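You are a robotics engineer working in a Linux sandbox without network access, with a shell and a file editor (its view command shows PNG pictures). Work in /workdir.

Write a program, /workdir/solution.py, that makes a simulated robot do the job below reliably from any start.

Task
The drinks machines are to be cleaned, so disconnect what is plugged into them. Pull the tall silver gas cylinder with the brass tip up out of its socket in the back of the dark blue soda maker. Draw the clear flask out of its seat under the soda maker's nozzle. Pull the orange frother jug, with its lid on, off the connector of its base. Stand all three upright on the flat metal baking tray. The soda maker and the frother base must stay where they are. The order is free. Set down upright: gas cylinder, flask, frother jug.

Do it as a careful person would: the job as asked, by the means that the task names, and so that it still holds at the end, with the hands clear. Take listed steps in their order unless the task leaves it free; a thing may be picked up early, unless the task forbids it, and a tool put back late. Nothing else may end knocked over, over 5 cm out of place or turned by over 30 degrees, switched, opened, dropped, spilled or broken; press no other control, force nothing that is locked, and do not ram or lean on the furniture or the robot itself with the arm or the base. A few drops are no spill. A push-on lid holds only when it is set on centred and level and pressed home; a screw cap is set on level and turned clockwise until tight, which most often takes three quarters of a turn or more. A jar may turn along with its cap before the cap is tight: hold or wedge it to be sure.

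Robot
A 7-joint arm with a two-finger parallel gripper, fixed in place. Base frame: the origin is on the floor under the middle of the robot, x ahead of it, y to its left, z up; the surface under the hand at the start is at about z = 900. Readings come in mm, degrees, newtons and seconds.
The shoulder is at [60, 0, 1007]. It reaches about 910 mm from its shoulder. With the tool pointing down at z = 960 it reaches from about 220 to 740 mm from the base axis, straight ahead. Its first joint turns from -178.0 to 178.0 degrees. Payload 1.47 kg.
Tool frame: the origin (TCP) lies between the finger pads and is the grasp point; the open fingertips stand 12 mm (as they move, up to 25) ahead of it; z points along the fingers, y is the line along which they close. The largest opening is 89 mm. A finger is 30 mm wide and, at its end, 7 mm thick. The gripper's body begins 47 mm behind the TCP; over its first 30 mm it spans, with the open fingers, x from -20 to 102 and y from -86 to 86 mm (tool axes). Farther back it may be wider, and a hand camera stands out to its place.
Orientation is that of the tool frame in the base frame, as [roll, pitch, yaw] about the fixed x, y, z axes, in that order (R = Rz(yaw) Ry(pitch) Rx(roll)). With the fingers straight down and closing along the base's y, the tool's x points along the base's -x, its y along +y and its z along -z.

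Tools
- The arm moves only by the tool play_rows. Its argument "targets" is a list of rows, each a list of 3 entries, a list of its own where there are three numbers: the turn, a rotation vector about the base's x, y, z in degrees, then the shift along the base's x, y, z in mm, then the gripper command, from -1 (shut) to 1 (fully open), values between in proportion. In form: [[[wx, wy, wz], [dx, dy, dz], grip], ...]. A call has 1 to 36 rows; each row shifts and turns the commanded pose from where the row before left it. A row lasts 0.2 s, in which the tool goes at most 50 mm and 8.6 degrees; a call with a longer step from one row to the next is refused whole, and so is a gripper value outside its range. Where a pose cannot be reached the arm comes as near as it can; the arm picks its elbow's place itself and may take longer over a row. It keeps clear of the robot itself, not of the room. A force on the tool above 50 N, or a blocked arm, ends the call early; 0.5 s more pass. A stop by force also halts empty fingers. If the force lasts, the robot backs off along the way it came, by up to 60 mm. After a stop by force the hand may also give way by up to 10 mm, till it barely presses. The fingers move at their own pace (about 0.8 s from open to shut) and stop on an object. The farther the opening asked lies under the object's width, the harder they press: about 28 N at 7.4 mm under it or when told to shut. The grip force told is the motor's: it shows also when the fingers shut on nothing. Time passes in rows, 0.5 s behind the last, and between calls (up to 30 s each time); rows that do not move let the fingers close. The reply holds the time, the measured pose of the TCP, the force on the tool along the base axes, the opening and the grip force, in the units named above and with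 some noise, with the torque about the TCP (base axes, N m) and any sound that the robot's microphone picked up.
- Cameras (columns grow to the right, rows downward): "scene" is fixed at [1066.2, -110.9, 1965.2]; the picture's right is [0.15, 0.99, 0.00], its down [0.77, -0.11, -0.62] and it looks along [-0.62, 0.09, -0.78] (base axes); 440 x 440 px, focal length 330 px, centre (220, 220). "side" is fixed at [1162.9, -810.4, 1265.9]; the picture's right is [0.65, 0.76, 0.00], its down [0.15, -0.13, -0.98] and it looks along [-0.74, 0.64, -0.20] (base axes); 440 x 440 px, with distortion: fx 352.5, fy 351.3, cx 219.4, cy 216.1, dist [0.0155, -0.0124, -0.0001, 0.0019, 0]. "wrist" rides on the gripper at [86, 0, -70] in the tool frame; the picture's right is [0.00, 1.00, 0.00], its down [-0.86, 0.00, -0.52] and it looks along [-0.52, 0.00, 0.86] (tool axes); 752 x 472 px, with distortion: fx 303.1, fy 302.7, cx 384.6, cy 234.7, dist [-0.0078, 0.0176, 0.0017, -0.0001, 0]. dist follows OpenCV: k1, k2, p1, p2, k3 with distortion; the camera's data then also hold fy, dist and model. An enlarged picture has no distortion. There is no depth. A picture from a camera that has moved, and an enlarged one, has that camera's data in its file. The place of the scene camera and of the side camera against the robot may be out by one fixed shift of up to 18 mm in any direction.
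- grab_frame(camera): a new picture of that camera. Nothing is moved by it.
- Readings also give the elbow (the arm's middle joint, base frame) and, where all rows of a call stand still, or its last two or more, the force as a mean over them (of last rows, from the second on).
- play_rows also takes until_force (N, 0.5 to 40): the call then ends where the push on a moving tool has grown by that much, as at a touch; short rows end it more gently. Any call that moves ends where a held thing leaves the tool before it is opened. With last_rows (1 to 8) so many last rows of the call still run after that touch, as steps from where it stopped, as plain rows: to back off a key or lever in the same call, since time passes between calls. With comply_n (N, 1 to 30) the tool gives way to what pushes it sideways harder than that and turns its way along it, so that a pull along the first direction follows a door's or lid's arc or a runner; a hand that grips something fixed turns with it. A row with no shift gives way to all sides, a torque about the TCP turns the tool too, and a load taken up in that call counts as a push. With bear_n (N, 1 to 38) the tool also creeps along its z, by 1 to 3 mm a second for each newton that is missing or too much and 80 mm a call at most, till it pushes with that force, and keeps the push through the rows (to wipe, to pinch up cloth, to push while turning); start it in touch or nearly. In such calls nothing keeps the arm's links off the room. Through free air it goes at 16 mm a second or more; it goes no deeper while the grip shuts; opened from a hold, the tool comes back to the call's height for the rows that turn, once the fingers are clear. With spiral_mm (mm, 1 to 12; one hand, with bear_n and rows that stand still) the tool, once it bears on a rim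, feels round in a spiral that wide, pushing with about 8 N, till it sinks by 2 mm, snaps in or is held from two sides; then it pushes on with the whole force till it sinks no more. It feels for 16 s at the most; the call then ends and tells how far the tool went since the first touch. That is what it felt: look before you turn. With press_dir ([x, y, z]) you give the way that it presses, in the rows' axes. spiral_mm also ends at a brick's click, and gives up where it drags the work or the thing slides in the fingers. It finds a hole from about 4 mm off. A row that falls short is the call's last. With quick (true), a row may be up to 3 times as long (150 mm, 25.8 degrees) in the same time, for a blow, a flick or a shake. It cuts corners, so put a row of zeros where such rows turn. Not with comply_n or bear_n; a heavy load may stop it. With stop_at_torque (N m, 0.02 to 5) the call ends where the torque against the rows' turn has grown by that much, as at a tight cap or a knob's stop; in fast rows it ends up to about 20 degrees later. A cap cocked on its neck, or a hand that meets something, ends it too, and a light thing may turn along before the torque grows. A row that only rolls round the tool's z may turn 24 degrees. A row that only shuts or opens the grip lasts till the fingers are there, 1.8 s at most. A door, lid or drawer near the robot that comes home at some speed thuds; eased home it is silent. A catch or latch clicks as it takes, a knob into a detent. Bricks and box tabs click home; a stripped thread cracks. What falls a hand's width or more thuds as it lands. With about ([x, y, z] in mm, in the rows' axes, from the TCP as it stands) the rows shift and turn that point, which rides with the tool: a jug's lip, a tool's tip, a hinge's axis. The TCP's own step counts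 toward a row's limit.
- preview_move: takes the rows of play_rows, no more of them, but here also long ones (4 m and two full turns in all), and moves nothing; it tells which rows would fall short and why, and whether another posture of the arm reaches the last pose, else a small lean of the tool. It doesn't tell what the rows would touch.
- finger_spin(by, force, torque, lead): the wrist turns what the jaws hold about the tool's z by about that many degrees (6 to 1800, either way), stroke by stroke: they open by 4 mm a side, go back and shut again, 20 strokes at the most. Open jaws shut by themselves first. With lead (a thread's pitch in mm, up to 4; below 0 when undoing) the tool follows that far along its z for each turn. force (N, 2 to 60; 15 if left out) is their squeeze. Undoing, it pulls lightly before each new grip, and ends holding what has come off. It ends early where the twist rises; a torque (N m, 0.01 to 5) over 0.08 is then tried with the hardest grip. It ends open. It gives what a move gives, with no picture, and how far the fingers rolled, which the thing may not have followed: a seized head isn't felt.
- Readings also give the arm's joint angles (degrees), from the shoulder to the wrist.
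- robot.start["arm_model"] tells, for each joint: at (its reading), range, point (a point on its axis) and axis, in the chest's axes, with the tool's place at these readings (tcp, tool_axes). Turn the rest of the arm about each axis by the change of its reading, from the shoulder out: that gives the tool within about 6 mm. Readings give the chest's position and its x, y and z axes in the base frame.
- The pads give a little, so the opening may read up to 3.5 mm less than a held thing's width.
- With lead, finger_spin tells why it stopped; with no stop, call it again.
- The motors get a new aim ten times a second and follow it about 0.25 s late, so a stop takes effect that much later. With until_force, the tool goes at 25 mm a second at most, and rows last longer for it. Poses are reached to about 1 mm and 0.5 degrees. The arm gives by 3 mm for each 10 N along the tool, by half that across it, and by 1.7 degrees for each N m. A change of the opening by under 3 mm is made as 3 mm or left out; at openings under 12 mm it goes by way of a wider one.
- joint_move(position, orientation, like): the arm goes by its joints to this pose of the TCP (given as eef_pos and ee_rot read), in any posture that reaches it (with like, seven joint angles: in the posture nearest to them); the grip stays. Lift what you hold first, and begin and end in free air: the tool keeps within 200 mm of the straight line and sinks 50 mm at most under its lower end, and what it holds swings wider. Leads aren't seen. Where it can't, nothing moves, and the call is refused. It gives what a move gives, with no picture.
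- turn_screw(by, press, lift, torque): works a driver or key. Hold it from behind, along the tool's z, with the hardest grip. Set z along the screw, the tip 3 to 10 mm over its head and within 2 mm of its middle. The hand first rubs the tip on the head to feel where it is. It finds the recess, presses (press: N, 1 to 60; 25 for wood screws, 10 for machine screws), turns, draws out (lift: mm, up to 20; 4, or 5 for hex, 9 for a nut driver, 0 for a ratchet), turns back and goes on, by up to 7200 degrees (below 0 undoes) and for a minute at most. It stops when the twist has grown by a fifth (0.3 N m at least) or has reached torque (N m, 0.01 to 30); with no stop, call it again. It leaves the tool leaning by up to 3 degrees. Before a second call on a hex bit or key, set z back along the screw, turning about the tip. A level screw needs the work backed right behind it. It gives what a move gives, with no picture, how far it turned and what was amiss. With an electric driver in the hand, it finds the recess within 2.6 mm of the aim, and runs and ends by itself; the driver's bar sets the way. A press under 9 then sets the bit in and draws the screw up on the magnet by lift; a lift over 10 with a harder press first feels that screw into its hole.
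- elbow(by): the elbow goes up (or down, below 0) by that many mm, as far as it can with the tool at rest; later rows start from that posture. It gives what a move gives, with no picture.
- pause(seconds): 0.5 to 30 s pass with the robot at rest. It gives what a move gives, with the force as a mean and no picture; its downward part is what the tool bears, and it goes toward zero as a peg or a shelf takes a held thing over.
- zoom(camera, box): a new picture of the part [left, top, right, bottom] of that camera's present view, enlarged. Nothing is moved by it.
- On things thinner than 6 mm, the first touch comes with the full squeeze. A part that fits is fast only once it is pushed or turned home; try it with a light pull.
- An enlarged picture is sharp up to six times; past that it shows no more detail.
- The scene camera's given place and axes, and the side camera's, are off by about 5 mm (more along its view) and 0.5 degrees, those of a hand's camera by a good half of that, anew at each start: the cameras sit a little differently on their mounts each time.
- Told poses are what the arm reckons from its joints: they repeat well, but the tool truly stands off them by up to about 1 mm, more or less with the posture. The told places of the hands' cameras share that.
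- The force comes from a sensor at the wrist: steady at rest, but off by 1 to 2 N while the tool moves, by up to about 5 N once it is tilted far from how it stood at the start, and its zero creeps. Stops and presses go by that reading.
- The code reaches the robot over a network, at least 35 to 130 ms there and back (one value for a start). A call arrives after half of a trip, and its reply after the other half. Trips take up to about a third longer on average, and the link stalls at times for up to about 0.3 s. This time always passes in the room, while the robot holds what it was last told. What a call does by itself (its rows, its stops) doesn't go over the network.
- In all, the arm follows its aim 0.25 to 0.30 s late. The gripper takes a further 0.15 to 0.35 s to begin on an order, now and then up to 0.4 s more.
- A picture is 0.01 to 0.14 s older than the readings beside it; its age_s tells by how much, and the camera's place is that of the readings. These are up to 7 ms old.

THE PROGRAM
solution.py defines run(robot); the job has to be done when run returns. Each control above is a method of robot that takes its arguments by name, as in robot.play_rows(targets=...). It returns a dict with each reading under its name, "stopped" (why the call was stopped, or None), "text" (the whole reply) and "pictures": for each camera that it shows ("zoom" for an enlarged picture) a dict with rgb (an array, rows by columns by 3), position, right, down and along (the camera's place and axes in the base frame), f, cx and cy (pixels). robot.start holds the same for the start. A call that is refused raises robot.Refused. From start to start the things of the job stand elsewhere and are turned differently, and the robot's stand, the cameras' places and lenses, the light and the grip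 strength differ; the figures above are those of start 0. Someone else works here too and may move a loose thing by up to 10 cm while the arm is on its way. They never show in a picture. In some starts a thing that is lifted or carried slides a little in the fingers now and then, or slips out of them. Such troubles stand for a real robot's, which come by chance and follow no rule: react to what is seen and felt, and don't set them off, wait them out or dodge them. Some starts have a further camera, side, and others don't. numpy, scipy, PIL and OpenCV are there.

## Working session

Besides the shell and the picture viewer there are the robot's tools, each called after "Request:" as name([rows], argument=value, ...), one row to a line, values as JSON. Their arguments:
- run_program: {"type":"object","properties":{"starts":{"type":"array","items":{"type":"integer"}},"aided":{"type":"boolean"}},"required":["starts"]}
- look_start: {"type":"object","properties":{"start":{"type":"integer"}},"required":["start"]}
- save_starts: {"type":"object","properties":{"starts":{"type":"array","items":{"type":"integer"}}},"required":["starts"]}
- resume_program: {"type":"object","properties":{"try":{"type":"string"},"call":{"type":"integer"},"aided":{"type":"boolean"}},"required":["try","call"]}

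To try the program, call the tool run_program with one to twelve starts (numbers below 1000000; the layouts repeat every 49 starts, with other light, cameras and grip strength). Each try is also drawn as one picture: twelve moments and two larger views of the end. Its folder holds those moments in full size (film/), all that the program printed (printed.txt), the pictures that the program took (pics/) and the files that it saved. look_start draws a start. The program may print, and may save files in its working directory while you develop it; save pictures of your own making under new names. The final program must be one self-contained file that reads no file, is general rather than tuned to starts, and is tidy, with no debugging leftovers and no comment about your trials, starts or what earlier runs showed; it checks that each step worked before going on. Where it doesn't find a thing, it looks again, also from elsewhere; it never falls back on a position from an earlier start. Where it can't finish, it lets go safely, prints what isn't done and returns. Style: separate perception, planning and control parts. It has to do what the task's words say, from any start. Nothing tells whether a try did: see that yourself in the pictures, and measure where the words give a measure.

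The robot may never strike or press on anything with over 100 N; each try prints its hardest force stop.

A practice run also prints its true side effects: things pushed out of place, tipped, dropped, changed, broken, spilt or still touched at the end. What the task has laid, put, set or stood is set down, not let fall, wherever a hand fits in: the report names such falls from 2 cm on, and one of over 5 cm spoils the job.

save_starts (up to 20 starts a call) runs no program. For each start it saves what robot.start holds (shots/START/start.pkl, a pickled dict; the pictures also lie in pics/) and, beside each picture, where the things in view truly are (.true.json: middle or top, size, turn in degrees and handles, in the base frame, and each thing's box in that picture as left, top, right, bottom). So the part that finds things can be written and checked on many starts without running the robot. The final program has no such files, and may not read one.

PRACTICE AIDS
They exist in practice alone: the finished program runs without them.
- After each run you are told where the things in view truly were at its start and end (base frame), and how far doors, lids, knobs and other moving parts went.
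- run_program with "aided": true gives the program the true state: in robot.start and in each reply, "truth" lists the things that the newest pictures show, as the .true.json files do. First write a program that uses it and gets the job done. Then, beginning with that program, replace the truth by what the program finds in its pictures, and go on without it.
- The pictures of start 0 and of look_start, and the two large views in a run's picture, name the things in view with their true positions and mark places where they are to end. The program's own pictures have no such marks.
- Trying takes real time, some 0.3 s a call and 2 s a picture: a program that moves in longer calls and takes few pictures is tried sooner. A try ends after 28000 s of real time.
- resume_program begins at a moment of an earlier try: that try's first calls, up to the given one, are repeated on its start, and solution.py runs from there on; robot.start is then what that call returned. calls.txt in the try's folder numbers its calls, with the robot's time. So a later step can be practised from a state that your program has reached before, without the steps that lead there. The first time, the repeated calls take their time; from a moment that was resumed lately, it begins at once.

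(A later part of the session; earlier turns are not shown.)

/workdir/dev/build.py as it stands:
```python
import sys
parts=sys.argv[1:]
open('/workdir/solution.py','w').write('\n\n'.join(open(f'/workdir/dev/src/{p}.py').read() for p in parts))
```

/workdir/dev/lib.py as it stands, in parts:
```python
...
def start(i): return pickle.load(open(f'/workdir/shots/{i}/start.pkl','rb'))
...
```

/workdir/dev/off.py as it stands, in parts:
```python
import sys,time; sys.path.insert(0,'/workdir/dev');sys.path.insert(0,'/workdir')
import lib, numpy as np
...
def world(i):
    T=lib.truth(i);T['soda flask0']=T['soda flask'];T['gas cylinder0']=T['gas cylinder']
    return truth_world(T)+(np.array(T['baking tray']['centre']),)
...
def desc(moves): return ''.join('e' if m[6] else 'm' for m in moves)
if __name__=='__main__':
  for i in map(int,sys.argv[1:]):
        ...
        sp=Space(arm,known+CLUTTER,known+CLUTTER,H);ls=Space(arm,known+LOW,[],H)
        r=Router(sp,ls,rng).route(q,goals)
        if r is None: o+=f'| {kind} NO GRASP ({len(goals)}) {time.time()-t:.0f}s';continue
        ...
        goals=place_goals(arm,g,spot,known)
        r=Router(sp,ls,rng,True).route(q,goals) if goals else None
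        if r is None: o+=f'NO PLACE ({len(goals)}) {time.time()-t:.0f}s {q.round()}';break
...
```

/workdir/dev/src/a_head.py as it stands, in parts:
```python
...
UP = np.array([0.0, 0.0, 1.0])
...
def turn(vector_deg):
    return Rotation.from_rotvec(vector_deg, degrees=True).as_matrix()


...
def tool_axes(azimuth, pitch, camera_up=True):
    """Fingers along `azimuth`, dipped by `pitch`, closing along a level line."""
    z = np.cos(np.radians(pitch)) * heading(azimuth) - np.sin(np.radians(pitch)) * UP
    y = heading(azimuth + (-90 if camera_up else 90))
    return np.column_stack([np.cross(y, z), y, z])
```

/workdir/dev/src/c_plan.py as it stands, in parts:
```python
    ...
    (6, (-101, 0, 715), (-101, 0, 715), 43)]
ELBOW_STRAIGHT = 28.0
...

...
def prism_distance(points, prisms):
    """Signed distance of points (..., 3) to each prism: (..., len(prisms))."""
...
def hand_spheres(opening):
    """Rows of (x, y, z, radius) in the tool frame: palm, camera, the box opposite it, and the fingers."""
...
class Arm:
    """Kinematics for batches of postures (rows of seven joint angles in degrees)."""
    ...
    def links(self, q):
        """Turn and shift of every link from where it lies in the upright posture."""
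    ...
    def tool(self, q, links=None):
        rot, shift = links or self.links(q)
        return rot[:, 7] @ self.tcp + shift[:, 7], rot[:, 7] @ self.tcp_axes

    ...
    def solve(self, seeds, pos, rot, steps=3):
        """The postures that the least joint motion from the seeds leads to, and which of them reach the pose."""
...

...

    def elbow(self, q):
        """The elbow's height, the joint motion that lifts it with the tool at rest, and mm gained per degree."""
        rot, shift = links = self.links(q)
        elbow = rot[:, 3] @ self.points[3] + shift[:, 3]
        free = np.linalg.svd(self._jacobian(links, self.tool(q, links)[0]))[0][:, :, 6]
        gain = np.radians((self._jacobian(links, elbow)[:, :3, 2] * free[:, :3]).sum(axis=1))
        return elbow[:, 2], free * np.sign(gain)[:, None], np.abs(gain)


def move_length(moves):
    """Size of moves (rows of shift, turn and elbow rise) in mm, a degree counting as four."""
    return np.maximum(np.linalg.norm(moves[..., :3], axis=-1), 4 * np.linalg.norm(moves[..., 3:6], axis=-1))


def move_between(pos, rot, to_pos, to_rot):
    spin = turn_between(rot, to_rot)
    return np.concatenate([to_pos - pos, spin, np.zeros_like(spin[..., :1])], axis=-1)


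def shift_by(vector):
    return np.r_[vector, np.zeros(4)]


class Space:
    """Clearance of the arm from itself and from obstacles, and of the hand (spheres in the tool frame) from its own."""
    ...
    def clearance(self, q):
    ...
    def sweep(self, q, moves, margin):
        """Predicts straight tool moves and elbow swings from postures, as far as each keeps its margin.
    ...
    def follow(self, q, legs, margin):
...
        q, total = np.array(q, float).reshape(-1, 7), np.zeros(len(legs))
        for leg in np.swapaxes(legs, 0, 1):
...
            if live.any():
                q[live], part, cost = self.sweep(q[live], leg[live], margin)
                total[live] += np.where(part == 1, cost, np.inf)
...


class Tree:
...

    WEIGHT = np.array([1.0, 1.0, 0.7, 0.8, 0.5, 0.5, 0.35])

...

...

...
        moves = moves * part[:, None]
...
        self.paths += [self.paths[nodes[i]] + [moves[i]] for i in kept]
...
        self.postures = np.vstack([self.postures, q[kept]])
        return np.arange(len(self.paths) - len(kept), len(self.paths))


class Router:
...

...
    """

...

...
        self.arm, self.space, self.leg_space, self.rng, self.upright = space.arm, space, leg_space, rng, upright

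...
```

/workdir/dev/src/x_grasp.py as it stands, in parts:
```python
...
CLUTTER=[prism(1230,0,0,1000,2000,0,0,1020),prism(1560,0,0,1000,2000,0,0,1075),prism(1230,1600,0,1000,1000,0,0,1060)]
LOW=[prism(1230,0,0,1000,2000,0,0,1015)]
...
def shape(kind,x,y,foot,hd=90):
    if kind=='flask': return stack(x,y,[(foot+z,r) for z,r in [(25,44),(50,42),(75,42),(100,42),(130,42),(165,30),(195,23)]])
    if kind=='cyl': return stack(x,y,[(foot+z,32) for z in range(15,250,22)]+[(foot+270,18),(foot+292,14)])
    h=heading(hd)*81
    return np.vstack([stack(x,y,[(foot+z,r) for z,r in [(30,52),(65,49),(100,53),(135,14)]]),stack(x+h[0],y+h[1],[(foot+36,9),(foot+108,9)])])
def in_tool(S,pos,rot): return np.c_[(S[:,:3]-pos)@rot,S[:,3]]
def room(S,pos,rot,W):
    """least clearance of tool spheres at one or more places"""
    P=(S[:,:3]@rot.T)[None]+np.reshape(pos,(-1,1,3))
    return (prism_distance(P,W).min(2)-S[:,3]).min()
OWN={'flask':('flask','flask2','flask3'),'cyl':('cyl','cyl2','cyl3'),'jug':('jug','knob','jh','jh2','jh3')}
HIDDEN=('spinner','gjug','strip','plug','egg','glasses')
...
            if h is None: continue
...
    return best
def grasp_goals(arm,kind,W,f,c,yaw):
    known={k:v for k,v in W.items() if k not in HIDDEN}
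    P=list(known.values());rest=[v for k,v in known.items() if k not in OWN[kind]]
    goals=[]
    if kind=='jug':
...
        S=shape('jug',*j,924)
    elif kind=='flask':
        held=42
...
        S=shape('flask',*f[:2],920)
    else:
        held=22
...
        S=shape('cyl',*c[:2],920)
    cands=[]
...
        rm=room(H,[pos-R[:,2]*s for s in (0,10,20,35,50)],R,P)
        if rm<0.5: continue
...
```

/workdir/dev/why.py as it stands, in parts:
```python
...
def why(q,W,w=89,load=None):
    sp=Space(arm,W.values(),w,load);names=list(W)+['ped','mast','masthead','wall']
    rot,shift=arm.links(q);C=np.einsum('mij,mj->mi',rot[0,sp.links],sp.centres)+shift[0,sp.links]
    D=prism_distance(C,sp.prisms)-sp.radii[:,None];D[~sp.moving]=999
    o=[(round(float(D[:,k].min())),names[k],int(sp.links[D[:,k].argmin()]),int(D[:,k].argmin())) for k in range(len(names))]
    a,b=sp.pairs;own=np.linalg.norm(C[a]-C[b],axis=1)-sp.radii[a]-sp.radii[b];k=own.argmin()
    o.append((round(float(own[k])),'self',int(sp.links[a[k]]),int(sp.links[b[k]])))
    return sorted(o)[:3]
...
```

```bash
cd /workdir; python3 - <<'E'
s=open('dev/src/c_plan.py').read()
i=s.index('class Router')
s=s[:i]+'''class Tree:
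    """Postures that predicted moves lead to from a set of roots."""

    WEIGHT = np.array([1.0, 1.0, 0.7, 0.8, 0.5, 0.5, 0.35])

    def __init__(self, roots, costs):
        self.postures, self.costs = np.array(roots, float), np.array(costs, float)
        self.roots, self.paths = list(range(len(roots))), [[] for _ in roots]

    def nearest(self, q):
        """For each posture the node that is near and cheap, and its distance."""
        gaps = np.linalg.norm((q[:, None] - self.postures) * self.WEIGHT, axis=2)
        nodes = np.argmin(gaps + 0.1 * self.costs, axis=1)
        return nodes, gaps[np.arange(len(q)), nodes]

    def grow(self, space, nodes, moves, margin):
        """Adds the places that the moves get to, and gives the new nodes."""
        q, part, cost = space.sweep(self.postures[nodes], moves, margin)
        moves = moves * part[:, None]
        kept = np.nonzero((move_length(moves) > 25) | (np.abs(moves[:, 6]) > 6))[0]
        self.paths += [self.paths[nodes[i]] + [moves[i]] for i in kept]
        self.roots += [self.roots[nodes[i]] for i in kept]
        self.costs = np.r_[self.costs, self.costs[nodes[kept]] + cost[kept] + STOP_COST]
        self.postures = np.vstack([self.postures, q[kept]])
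        return np.arange(len(self.paths) - len(kept), len(self.paths))


class Router:
    """Finds straight tool moves and elbow swings to one of several goals, with two trees grown toward each other.

    A goal has a pose (pos, rot), a cost, and legs: moves that must be possible from there, judged in `leg_space`.
    """

    BATCH, MARGIN, LEG_MARGIN = 48, 20.0, 12.0

    def __init__(self, space, leg_space, rng, upright=False):
        self.arm, self.space, self.leg_space, self.rng, self.upright = space.arm, space, leg_space, rng, upright

    def judge(self, start, paths, goals):
        """The cost of each path (a list of moves) with its goal's legs; infinite where one can't be made."""
        moves = np.zeros((len(paths), max(map(len, paths)), 7))
        for row, path in zip(moves, paths):
            row[:len(path)] = np.reshape(path, (-1, 7))
        q, cost = self.space.follow(np.tile(start, (len(paths), 1)), moves, self.MARGIN)
        cost += [goal.cost + STOP_COST * len(path) for goal, path in zip(goals, paths)]
        made = np.nonzero(np.isfinite(cost))[0]
        if len(made):
            cost[made] += 0.5 * self.leg_space.follow(q[made], np.array([goals[i].legs for i in made]), self.LEG_MARGIN)[1]
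        return cost

    def _ends(self, goals, count=700):
        """A tree whose roots are postures that would do at the goals, and the goal of each root."""
        pos, rot, cost, legs = (np.array([getattr(g, key) for g in goals]) for key in ("pos", "rot", "cost", "legs"))
        liking = np.exp((cost.min() - cost) / 80)
        aims = self.rng.choice(len(goals), count, p=liking / liking.sum())
        q, good = self.arm.solve(self.rng.uniform(self.arm.low, self.arm.high, (count, 7)), pos[aims], rot[aims], 30)
        good &= self.space.clearance(q) > self.MARGIN
        q, aims = q[good], aims[good]
        total = cost[aims] + 0.5 * self.leg_space.follow(q, legs[aims], self.LEG_MARGIN + 3)[1]
        good = np.isfinite(total)
        return Tree(q[good], total[good]), [goals[i] for i in aims[good]]

    def _wander(self, tree, other):
        """Grows a tree toward random postures, most of them on the way to the other tree."""
        count, rng = self.BATCH, self.rng
        here = tree.postures[rng.integers(len(tree.postures), size=count)]
        mix = rng.uniform(0.2, 1, (count, 1))
        targets = (1 - mix) * here + mix * other.postures[other.nearest(here)[0]]
        targets += rng.normal(0, 60, (count, 7)) * rng.random((count, 1))
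        targets[::5] = rng.uniform(self.arm.low, self.arm.high, targets[::5].shape)
        nodes, gaps = tree.nearest(np.clip(targets, self.arm.low, self.arm.high))
        q = tree.postures[nodes]
        step = (targets - q) * np.minimum(1, rng.uniform(30, 100, count) / (gaps + 1))[:, None]
        moves = move_between(*self.arm.tool(q), *self.arm.tool(q + step))
        if self.upright:
            moves[:, 3:5] = 0
        swings = moves[1::6]
        swings[:] = 0
        swings[:, 6] = rng.uniform(-150, 150, len(swings))
        return tree.grow(self.space, nodes, moves, self.MARGIN + 6)

    def _join(self, ahead, behind, a, b):
        """Whole paths through those pairs of nodes that a move and an elbow swing link: (path, root of behind)."""
        there = behind.postures[b]
        moves = move_between(*self.arm.tool(ahead.postures[a]), *self.arm.tool(there))
        q, part, _ = self.space.sweep(ahead.postures[a], moves, self.MARGIN)
        swings = np.zeros_like(moves)
        swings[:, 6] = (self.arm.elbow(there)[0] - self.arm.elbow(q)[0]) * (part == 1)
        swung, made, _ = self.space.sweep(q, swings, self.MARGIN)
        joins = []
        for i in np.nonzero(part == 1)[0]:
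            rest = [-move for move in behind.paths[b[i]][::-1]]
            for posture, swing in ((q[i], []), (swung[i], [swings[i] * made[i]])):
                if np.abs(posture - there[i]).max() < 45 and all(abs(s[6]) > 6 for s in swing):
                    joins.append((ahead.paths[a[i]] + [moves[i]] + swing + rest, behind.roots[b[i]]))
        return joins

    def _vary(self, start, path):
        """The path with a stop or a swing left out, or with its stops shifted a little."""
        rng, stops = self.rng, [[*(x[0] for x in self.arm.tool(start)), 0.0]]
        for move in path:
            if move[6]:
                stops[-1][2] += move[6]
            else:
                stops.append([stops[-1][0] + move[:3], turn(move[3:6]) @ stops[-1][1], 0.0])
        if len(stops) > 2 and rng.random() < 0.6:
            first = rng.integers(1, len(stops) - 1)
            del stops[first:min(first + rng.geometric(0.6), len(stops) - 1)]
        size = rng.random() ** 2
        for i, stop in enumerate(stops):
            stop[2] *= rng.choice([0, 1, rng.uniform(0.6, 1.4)], p=[0.2, 0.6, 0.2])
            if 0 < i < len(stops) - 1 and rng.random() < 0.5:
                stop[0] = stop[0] + rng.normal(0, 50 * size, 3)
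                stop[1] = turn(rng.normal(0, 18 * size, 3) * (UP if self.upright else 1)) @ stop[1]
        path = []
        for stop, following in zip(stops, stops[1:] + [None]):
            path += [np.r_[np.zeros(6), stop[2]]] if abs(stop[2]) > 6 else []
            path += [move_between(*stop[:2], *following[:2])] if following else []
        return path

    def _polish(self, start, path, goal, cost):
        idle = 0
        for _ in range(14):
            if idle == 2 or len(path) == 1:
                break
            paths = [self._vary(start, path) for _ in range(self.BATCH)]
            costs = self.judge(start, paths, [goal] * len(paths))
            idle = 0 if costs.min() < cost - 8 else idle + 1
            if costs.min() < cost:
                path, cost = paths[np.argmin(costs)], costs.min()
        return path

    def route(self, start, goals, rounds=50):
        """The goal chosen and the moves to it, or None."""
        if not goals:
            return None
        behind, root_goals = self._ends(goals)
        if not root_goals:
            return None
        ahead, best, spare = Tree([start], [0.0]), (np.inf, None, None), 2
        a, b = np.zeros(self.BATCH, int), self.rng.integers(len(root_goals), size=self.BATCH)
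        for _ in range(rounds):
            joins = self._join(ahead, behind, a, b)
            if joins:
                costs = self.judge(start, [path for path, _ in joins], [root_goals[root] for _, root in joins])
                path, root = joins[np.argmin(costs)]
                best = min(best, (costs.min(), path, root_goals[root]), key=lambda way: way[0])
            if np.isfinite(best[0]):
                spare -= 1
                if spare < 0 or len(best[1]) == 1:
                    break
            new_a, new_b = self._wander(ahead, behind), self._wander(behind, ahead)
            a = np.r_[0, new_a, ahead.nearest(behind.postures[new_b])[0]]
            b = np.r_[behind.nearest(ahead.postures[np.r_[0, new_a]])[0], new_b]
        return (best[2], self._polish(start, best[1], best[2], best[0])) if np.isfinite(best[0]) else None
'''
s=s.replace('''        """Cost of making the legs (n, legs, 7) one after the other from n postures; infinite where one fails."""
        q, total = np.array(q, float).reshape(-1, 7), np.zeros(len(legs))
        for leg in np.swapaxes(legs, 0, 1):
            live = np.isfinite(total)
''','''        """End postures and costs of making moves (n, legs, 7) in turn from n postures; the cost is infinite where one fails."""
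        q, total = np.array(q, float).reshape(-1, 7), np.zeros(len(legs))
        for leg in np.swapaxes(legs, 0, 1):
            live = np.isfinite(total) & leg.any(axis=1)
''').replace('''                total[live] += np.where(part == 1, cost, np.inf)
        return total''','''                total[live] += np.where(part == 1, cost, np.inf)
        return q, total''').replace("ELBOW_STRAIGHT = 28.0","ELBOW_STRAIGHT = 28.0\nSTOP_COST = 15.0")
s=s.replace('''    def elbow(self, q):''','''    def stretch(self, pos, rot):
        """The least distance from the shoulder to the wrist with the tool at these places."""
        offset = self.tcp - self.points[5]
        along, to_axis = offset[2], np.linalg.norm(offset[:2])
        way = pos - along * rot[:, 2] - self.points[0]
        ahead = way @ rot[:, 2]
        return np.hypot(ahead, np.sqrt(np.maximum((way ** 2).sum(axis=-1) - ahead ** 2, 0)) - to_axis)

    def elbow(self, q):''')
open('dev/src/c_plan.py','w').write(s)

s=open('dev/src/x_grasp.py').read()
i=s.index('def reachable')
s=s[:i]+'''OWN={'flask':('flask','flask2','flask3'),'cyl':('cyl','cyl2','cyl3'),'jug':('jug','knob','jh','jh2','jh3')}
HIDDEN=('spinner','gjug','strip','plug','egg','glasses')
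def way_out(arm,S,pos,rot,P,backs,need=6):
    """(cost, level move back, steep move up)"""
    best=None;back=-rot[:,2]*[1,1,0];back/=np.linalg.norm(back);r0=room(S,pos,rot,P)
    for d1 in backs:
        a=pos+back*d1
        if best and best[0]<d1: break
        if room(S,np.linspace(pos,a,8),rot,P)<min(need,r0-0.5) or arm.stretch(a,rot)>646: break
        inward=(arm.points[0]-a)*[1,1,0];inward/=np.linalg.norm(inward);r1=room(S,a,rot,P)
        for d2 in (0,50,100,150):
            h=next((h for h in range(0,260,10) if h>=0.6*d2 and room(S,a+inward*d2+UP*h,rot,CLUTTER)>26),None)
            if h is None: continue
            b=a+inward*d2+UP*h;st=arm.stretch(b,rot);r2=room(S,b,rot,P)
            if st>642 or room(S,np.linspace(a,b,10),rot,P)<min(need,r1-0.5) or r2<22: continue
            c=d1+0.5*d2+4*max(0,st-620)+3*max(0,35-r2)
            if best is None or c<best[0]: best=(c,a-pos,b-a)
    return best
def grasp_goals(arm,kind,W,f,c,yaw):
    known={k:v for k,v in W.items() if k not in HIDDEN}
    P=list(known.values());rest=[v for k,v in known.items() if k not in OWN[kind]]
    goals=[]
    if kind=='jug':
        j=W['jug'][:2];bar=np.array([*W['jh'][:2],1002]);held=12
        opts=[(az,p,True,bar,d,28,(abs(p-36)*6+abs(az+10)*1.5+(d-10)*5)) for az in range(-30,16,5) for p in (30,33,36,40) for d in (10,14)]
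        S=shape('jug',*j,924)
    elif kind=='flask':
        held=42
        opts=[(yaw+180+rel,p,up,np.array([*f[:2],1126]),d,w,(0 if up else 60)+3*(d-7)) for rel in range(-90,91,10) for p in (0,5,10) for up in (True,False) for d,w in ((7,62),(13,56))]
        S=shape('flask',*f[:2],920)
    else:
        held=22
        opts=[(yaw+rel,p,True,np.array([*c[:2],1211]),d,w,abs(p-20)+3*(d-6)) for rel in range(-180,180,10) for p in (5,20,35,50) for d,w in ((6,42),(15,34))]
        S=shape('cyl',*c[:2],920)
    cands=[]
    for az,p,up,pt,ahead,w,cost in opts:
        R=tool_axes(az,p,up);pos=pt-R[:,2]*ahead;H=hand_spheres(w)
        st=arm.stretch(pos,R)
        if st>647: continue
        rm=room(H,[pos-R[:,2]*s for s in (0,10,20,35,50)],R,P)
        if rm<0.5: continue
        cands.append((cost+12*max(0,10-rm)+1.5*max(0,st-600),az,p,up,w,rm,R,pos,H))
    for cost,az,p,up,w,rm,R,pos,H in sorted(cands,key=lambda x:x[0]):
        pre=pos-R[:,2]*60;e=way_out(arm,H,pre,R,P,(0,30,60,90))
        if e is None: continue
        load=in_tool(S,pos,R);HL=np.vstack([hand_spheres(held),load])
        lift={'flask':UP*12,'jug':UP*20,'cyl':UP*55}[kind]
        x=way_out(arm,HL,pos+lift,R,[v for k,v in known.items() if k not in OWN[kind] and k not in ('table','base','jbase')],(0,30,60,90,120,150,180),4)
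        if x is None: continue
        legs=[shift_by(m) for m in [-e[2],-e[1],R[:,2]*60,lift,x[1],x[2]]]
        goals.append(NS(pos=pre+e[1]+e[2],rot=R,cost=cost+0.3*(e[0]+x[0]),legs=legs,load=load,w=w,held=held,az=(az+180)%360-180,p=p,up=up,grasp=pos,axis=S[0,:2],foot=924 if kind=='jug' else 920,rm=rm))
        if len(goals)>=50: break
    return goals
def place_goals(arm,g,spot,P):
    goals=[];HL=np.vstack([hand_spheres(g.held),g.load]);H=hand_spheres(g.w)
    for az in range(-130,51,10):
        T=turn([0,0,az-g.az]);pos=np.array([*spot,903])+T@(g.grasp-[*g.axis,g.foot]);R=T@g.rot
        if arm.stretch(pos,R)>630 or room(HL,pos+UP*40,R,P)<12: continue
        x=way_out(arm,HL,pos+UP*40,R,P,(0,),15);back=pos-R[:,2]*60
        e=way_out(arm,H,back,R,P,(0,30,60),15)
        if x is None or e is None or room(H,np.linspace(pos,back,4),R,P)<15: continue
        goals.append(NS(pos=pos+UP*40+x[2],rot=R,cost=x[0]+e[0],legs=[shift_by(m) for m in [-x[2],-UP*40,-R[:,2]*60,e[1],e[2]]],az=az))
    return goals
'''
open('dev/src/x_grasp.py','w').write(s)
s=open('dev/off.py').read()
s=s.replace("Router(sp,ls,goals,rng).route(q,20,12)","Router(sp,ls,rng).route(q,goals)").replace("Router(sp,ls,goals,rng,True).route(q,20,12)","Router(sp,ls,rng,True).route(q,goals)")
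open('dev/off.py','w').write(s)
E
cat > dev/both.sh <<'E'
#!/bin/bash
# both.sh script ids... : runs on two cores
export OMP_NUM_THREADS=1 OPENBLAS_NUM_THREADS=1
s=$1; shift; a=(); b=(); k=0
for i in "$@"; do if ((k++%2)); then b+=($i); else a+=($i); fi; done
timeout 560 python3 $s "${a[@]}" > /tmp/a.txt 2>&1 &
timeout 560 python3 $s "${b[@]}" > /tmp/b.txt 2>&1; wait
cat /tmp/a.txt /tmp/b.txt
E
chmod +x dev/both.sh; python3 dev/build.py a_head c_plan x_dev x_grasp; dev/both.sh dev/off.py 0 2 3 4 6 7 9 10 12 13 19 22 24 27 28 29
```

```text
 0 | jug az-10 p33 r2 mm 5s h9 -> az-40 mmmm 6s | flask NO GRASP (48) 2s| cyl az27 p20 r7 mm 3s h35 -> az20 mm 4s 
 3 | jug az-5 p30 r2 mm 5s h2 NO PLACE (18) 1s [ 56.  41.  30.  52. -79.  86.  87.]
 6 | jug az-5 p33 r2 mmmmemm 6s h9 NO PLACE (16) 9s [-79. -33. 129.  73. -29.  60.  75.]
 9 | jug az-5 p33 r2 mmemmm 15s h9 -> az-40 emmememmmmmmmm 11s | flask az78 p5 r9 mmem 7s h35 -> az30 mmem 3s | cyl NO GRASP (29) 1s
12 | jug az0 p30 r1 mmmmmm 11s h2 NO PLACE (16) 1s [-82. -32. 131.  73. -33.  55.  73.]
19 | jug az-5 p30 r2 mememm 6s h2 NO PLACE (17) 1s [ 83.  34. -19.  61. -49.  72.  84.]
24 | jug az0 p30 r1 mmmm 5s h2 NO PLACE (16) 1s [ 38.  31.  45.  69. -81.  80.  87.]
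28 | jug az0 p30 r1 mmmmmmmemmmmm 9s h2 NO PLACE (19) 0s [-81. -32. 141.  70. -40.  63.  81.]
 2 | jug az-5 p33 r2 mm 4s h9 -> az-50 mmm 5s | flask az-91 p10 r1 mmm 4s h28 -> az-30 mmm 8s | cyl az19 p20 r7 mm 3s h42 -> az0 mmem 4s 
 4 | jug az-10 p33 r2 mmm 3s h9 -> az-30 emmmmm 5s | flask az13 p10 r9 mmem 7s h49 -> az-40 mm 4s | cyl NO GRASP (1) 0s
 7 | jug az-15 p33 r3 mmemmmm 20s h10 -> az10 mmmmmm 17s | flask az76 p10 r9 mm 4s h23 -> az30 mm 3s | cyl az-34 p5 r8 memm 4s h39 -> az50 mmmm 6s 
10 | jug az0 p30 r1 mm 4s h2 NO PLACE (16) 1s [ 50.  41.  39.  51. -84.  84.  81.]
13 | jug az-5 p36 r1 memmmm 12s h15 -> az20 mmmmm 9s | flask NO GRASP (50) 1s| cyl az10 p20 r7 mmmm 4s h42 -> az-30 mmmmm 3s 
22 | jug az-25 p33 r5 mmmm 5s h5 -> az-50 emmmm 5s | flask az-61 p5 r8 mmmmm 8s h52 -> az-40 mmmm 5s | cyl az39 p35 r4 mmm 4s h40 -> az10 mmm 3s 
27 | jug az-15 p36 r3 mmm 4s h16 -> az30 mmme 4s | flask az-61 p10 r6 mmmm 5s h30 -> az-40 mmmmem 4s | cyl az49 p20 r7 mm 2s h43 -> az30 mm 3s 
29 | jug az-20 p36 r4 mmemem 2s h11 NO PLACE (17) 7s [-84. -96.  26.  68.  80. 109.  39.]
```

```bash
cd /workdir; cat > dev/dbg.py <<'E'
import sys,time; sys.path.insert(0,'/workdir/dev');sys.path.insert(0,'/workdir')
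from off import *
from collections import Counter
def why(sp,q):
    rot,shift=sp.arm.links(q);C=np.einsum('mij,mj->mi',rot[0,sp.links],sp.centres)+shift[0,sp.links];o=[]
    for part,P in ((sp.links==7,sp.hand_prisms),((sp.links>=2)&(sp.links<7),sp.arm_prisms)):
        D=prism_distance(C[part],P)-sp.radii[part,None];a,b=np.unravel_index(D.argmin(),D.shape)
        o.append((D.min(),f'L{sp.links[part][a]}:{P[b][0]:.0f},{P[b][1]:.0f},top{P[b][7]:.0f}'))
    a,b=sp.pairs;own=np.linalg.norm(C[a]-C[b],axis=1)-sp.radii[a]-sp.radii[b];k=own.argmin()
    o.append((own[k],f'self{sp.links[a[k]]}-{sp.links[b[k]]}'))
    return min(o)
def report(arm,sp,ls,goals,n=6):
    rng=np.random.default_rng(0)
    for g in sorted(goals,key=lambda g:g.cost)[::max(1,len(goals)//n)]:
        Q,ok=arm.solve(rng.uniform(arm.low,arm.high,(100,7)),g.pos,g.rot,40);Q=Q[ok]
        o=f'az{g.az:.0f} p{getattr(g,"p","")} {getattr(g,"up","")} c{g.cost:.0f} {g.pos.round()} ik {len(Q)}'
        if not len(Q): print(o);continue
        cl=sp.clearance(Q);o+=f' best {why(sp,Q[cl.argmax()])[1]} {cl.max():.0f}';Q=Q[cl>20];o+=f' free {len(Q)} legs'
        for m in g.legs:
            if not len(Q): break
            Q2,part,_=ls.sweep(Q,np.tile(m,(len(Q),1)),15);Q=Q2[part==1];o+=f' {len(Q)}'
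            if not len(Q): o+=str(Counter([why(ls,q)[1] if why(ls,q)[0]<30 else 'kin' for q in Q2]).most_common(2))+str(m[:3].round())+str(Q2[0].round())
        print(o)
if __name__=='__main__':
    i=int(sys.argv[1]);kind=sys.argv[2]
    st=lib.start(i);arm=Arm(st);W,f,c,yaw,tray=world(i)
    for k in {'jug':(),'flask':OWN['jug'],'cyl':OWN['jug']+OWN['flask']}[kind]: del W[k]
    known=[v for k,v in W.items() if k not in HIDDEN]
    goals=grasp_goals(arm,kind,W,f,c,yaw);H=hand_spheres(goals[0].w)
    if len(sys.argv)>3:
        g=goals[0];known=[v for k,v in W.items() if k not in HIDDEN and k not in OWN[kind]];H=np.vstack([hand_spheres(g.held),g.load]);goals=place_goals(arm,g,tray[:2]+[-20,-110],known)
    report(arm,Space(arm,known+CLUTTER,known+CLUTTER,H),Space(arm,known+LOW,[],H),goals)
E
export OMP_NUM_THREADS=1; python3 dev/dbg.py 3 jug p; python3 dev/dbg.py 0 flask; python3 dev/dbg.py 9 cyl;  python3 dev/dbg.py 4 cyl
```

```text
az-100 p  c0 [ 582. -467. 1186.] ik 34 best L7:1560,0,top1075 31 free 11 legs 11 11 11 11 11
az-80 p  c0 [ 577. -439. 1186.] ik 32 best L7:1560,0,top1075 31 free 15 legs 12 11 0[('L6:500,-70,top1215', 11)][-9. 50. 33.][-76.  26.  57. 105. -91.  60. 106.]
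az-60 p  c0 [ 562. -414. 1186.] ik 47 best L7:1560,0,top1075 31 free 36 legs 15 12 11 11 10
az-40 p  c0 [ 540. -396. 1186.] ik 47 best L7:1560,0,top1075 31 free 38 legs 13 9 9 9 7
az-20 p  c0 [ 513. -387. 1186.] ik 40 best L7:1560,0,top1075 31 free 37 legs 32 20 20 20 20
az0 p  c0 [ 485. -387. 1186.] ik 39 best L7:1560,0,top1075 31 free 37 legs 32 21 20 20 20
az20 p  c0 [ 458. -397. 1186.] ik 36 best L7:1560,0,top1075 31 free 25 legs 22 13 13 13 13
az40 p  c0 [ 436. -416. 1186.] ik 39 best L7:1560,0,top1075 31 free 28 legs 26 19 18 18 18
az50 p  c50 [ 396. -390. 1156.] ik 39 best L7:1230,0,top1020 31 free 25 legs 24 14 13 13 13
az107 p0 True c60 [ 546.  202. 1166.] ik 40 best L6:550,-170,top1215 9 free 0 legs
az107 p0 True c109 [ 547.  196. 1166.] ik 31 best L6:550,-170,top1215 3 free 0 legs
az127 p10 True c121 [ 575.  218. 1148.] ik 42 best L7:1560,0,top1075 29 free 5 legs 5 5 5 5 5 0[('L5:550,-170,top1215', 5)][-138.  -58.  140.][  29.   44.  -63.   66.  107.  151. -109.]
az127 p0 True c134 [ 533.  193. 1166.] ik 43 best L5:1560,0,top1075 21 free 2 legs 2 2 2 2 2 0[('L5:550,-170,top1215', 2)][-139.  -57.  140.][  25.   42.  -53.   71.  108.  150. -107.]
az97 p10 True c159 [ 529.  200. 1148.] ik 40 best L6:550,-170,top1215 13 free 0 legs
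az117 p10 False c182 [ 564.  204. 1199.] ik 40 best L5:550,-170,top1215 24 free 14 legs 14 14 14 14 0[('L5:550,-170,top1215', 14)][  54. -107.    0.][-145.  -55.  102.   74.  122.  150.   71.]
az128 p5 True c57 [ 499.  205. 1217.] ik 46 best L5:500,-120,top1215 6 free 0 legs
az138 p5 True c81 [ 508.  213. 1217.] ik 36 best L7:459,257,top1186 33 free 5 legs 5 5 5 5 3 0[('L5:441,-72,top1350', 2), ('L6:455,-120,top1292', 1)][-136.  -64.   90.][-150.  -34.  120.   66.  118.  161.  -89.]
az108 p35 True c118 [ 431.  183. 1279.] ik 37 best L3:1230,0,top1020 -24 free 0 legs
az118 p20 True c124 [ 492.  195. 1237.] ik 49 best L2:1230,0,top1020 -7 free 0 legs
az98 p20 True c131 [ 468.  187. 1237.] ik 44 best L6:441,-72,top1350 -35 free 0 legs
az118 p50 True c145 [ 434.  196. 1292.] ik 41 best L5:415,-70,top1540 9 free 0 legs
az88 p20 True c155 [ 411.  165. 1267.] ik 44 best L6:428,-70,top1440 -40 free 0 legs
az108 p50 True c170 [ 474.  211. 1268.] ik 34 best L5:415,-70,top1540 22 free 7 legs 7 7 5 5 0[('L5:415,-70,top1540', 5)][ 18. -57.   0.][-119.  -16.  107.   65.   59.  120.  -95.]
az103 p5 True c204 [ 657.  253. 1218.] ik 44 best L7:587,314,top1250 25 free 4 legs 4 4 4 4 1 0[('L5:550,-120,top1215', 1)][-141.  -52.  130.][ 14.  60. -73.  34. 154. 123. -75.]
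```

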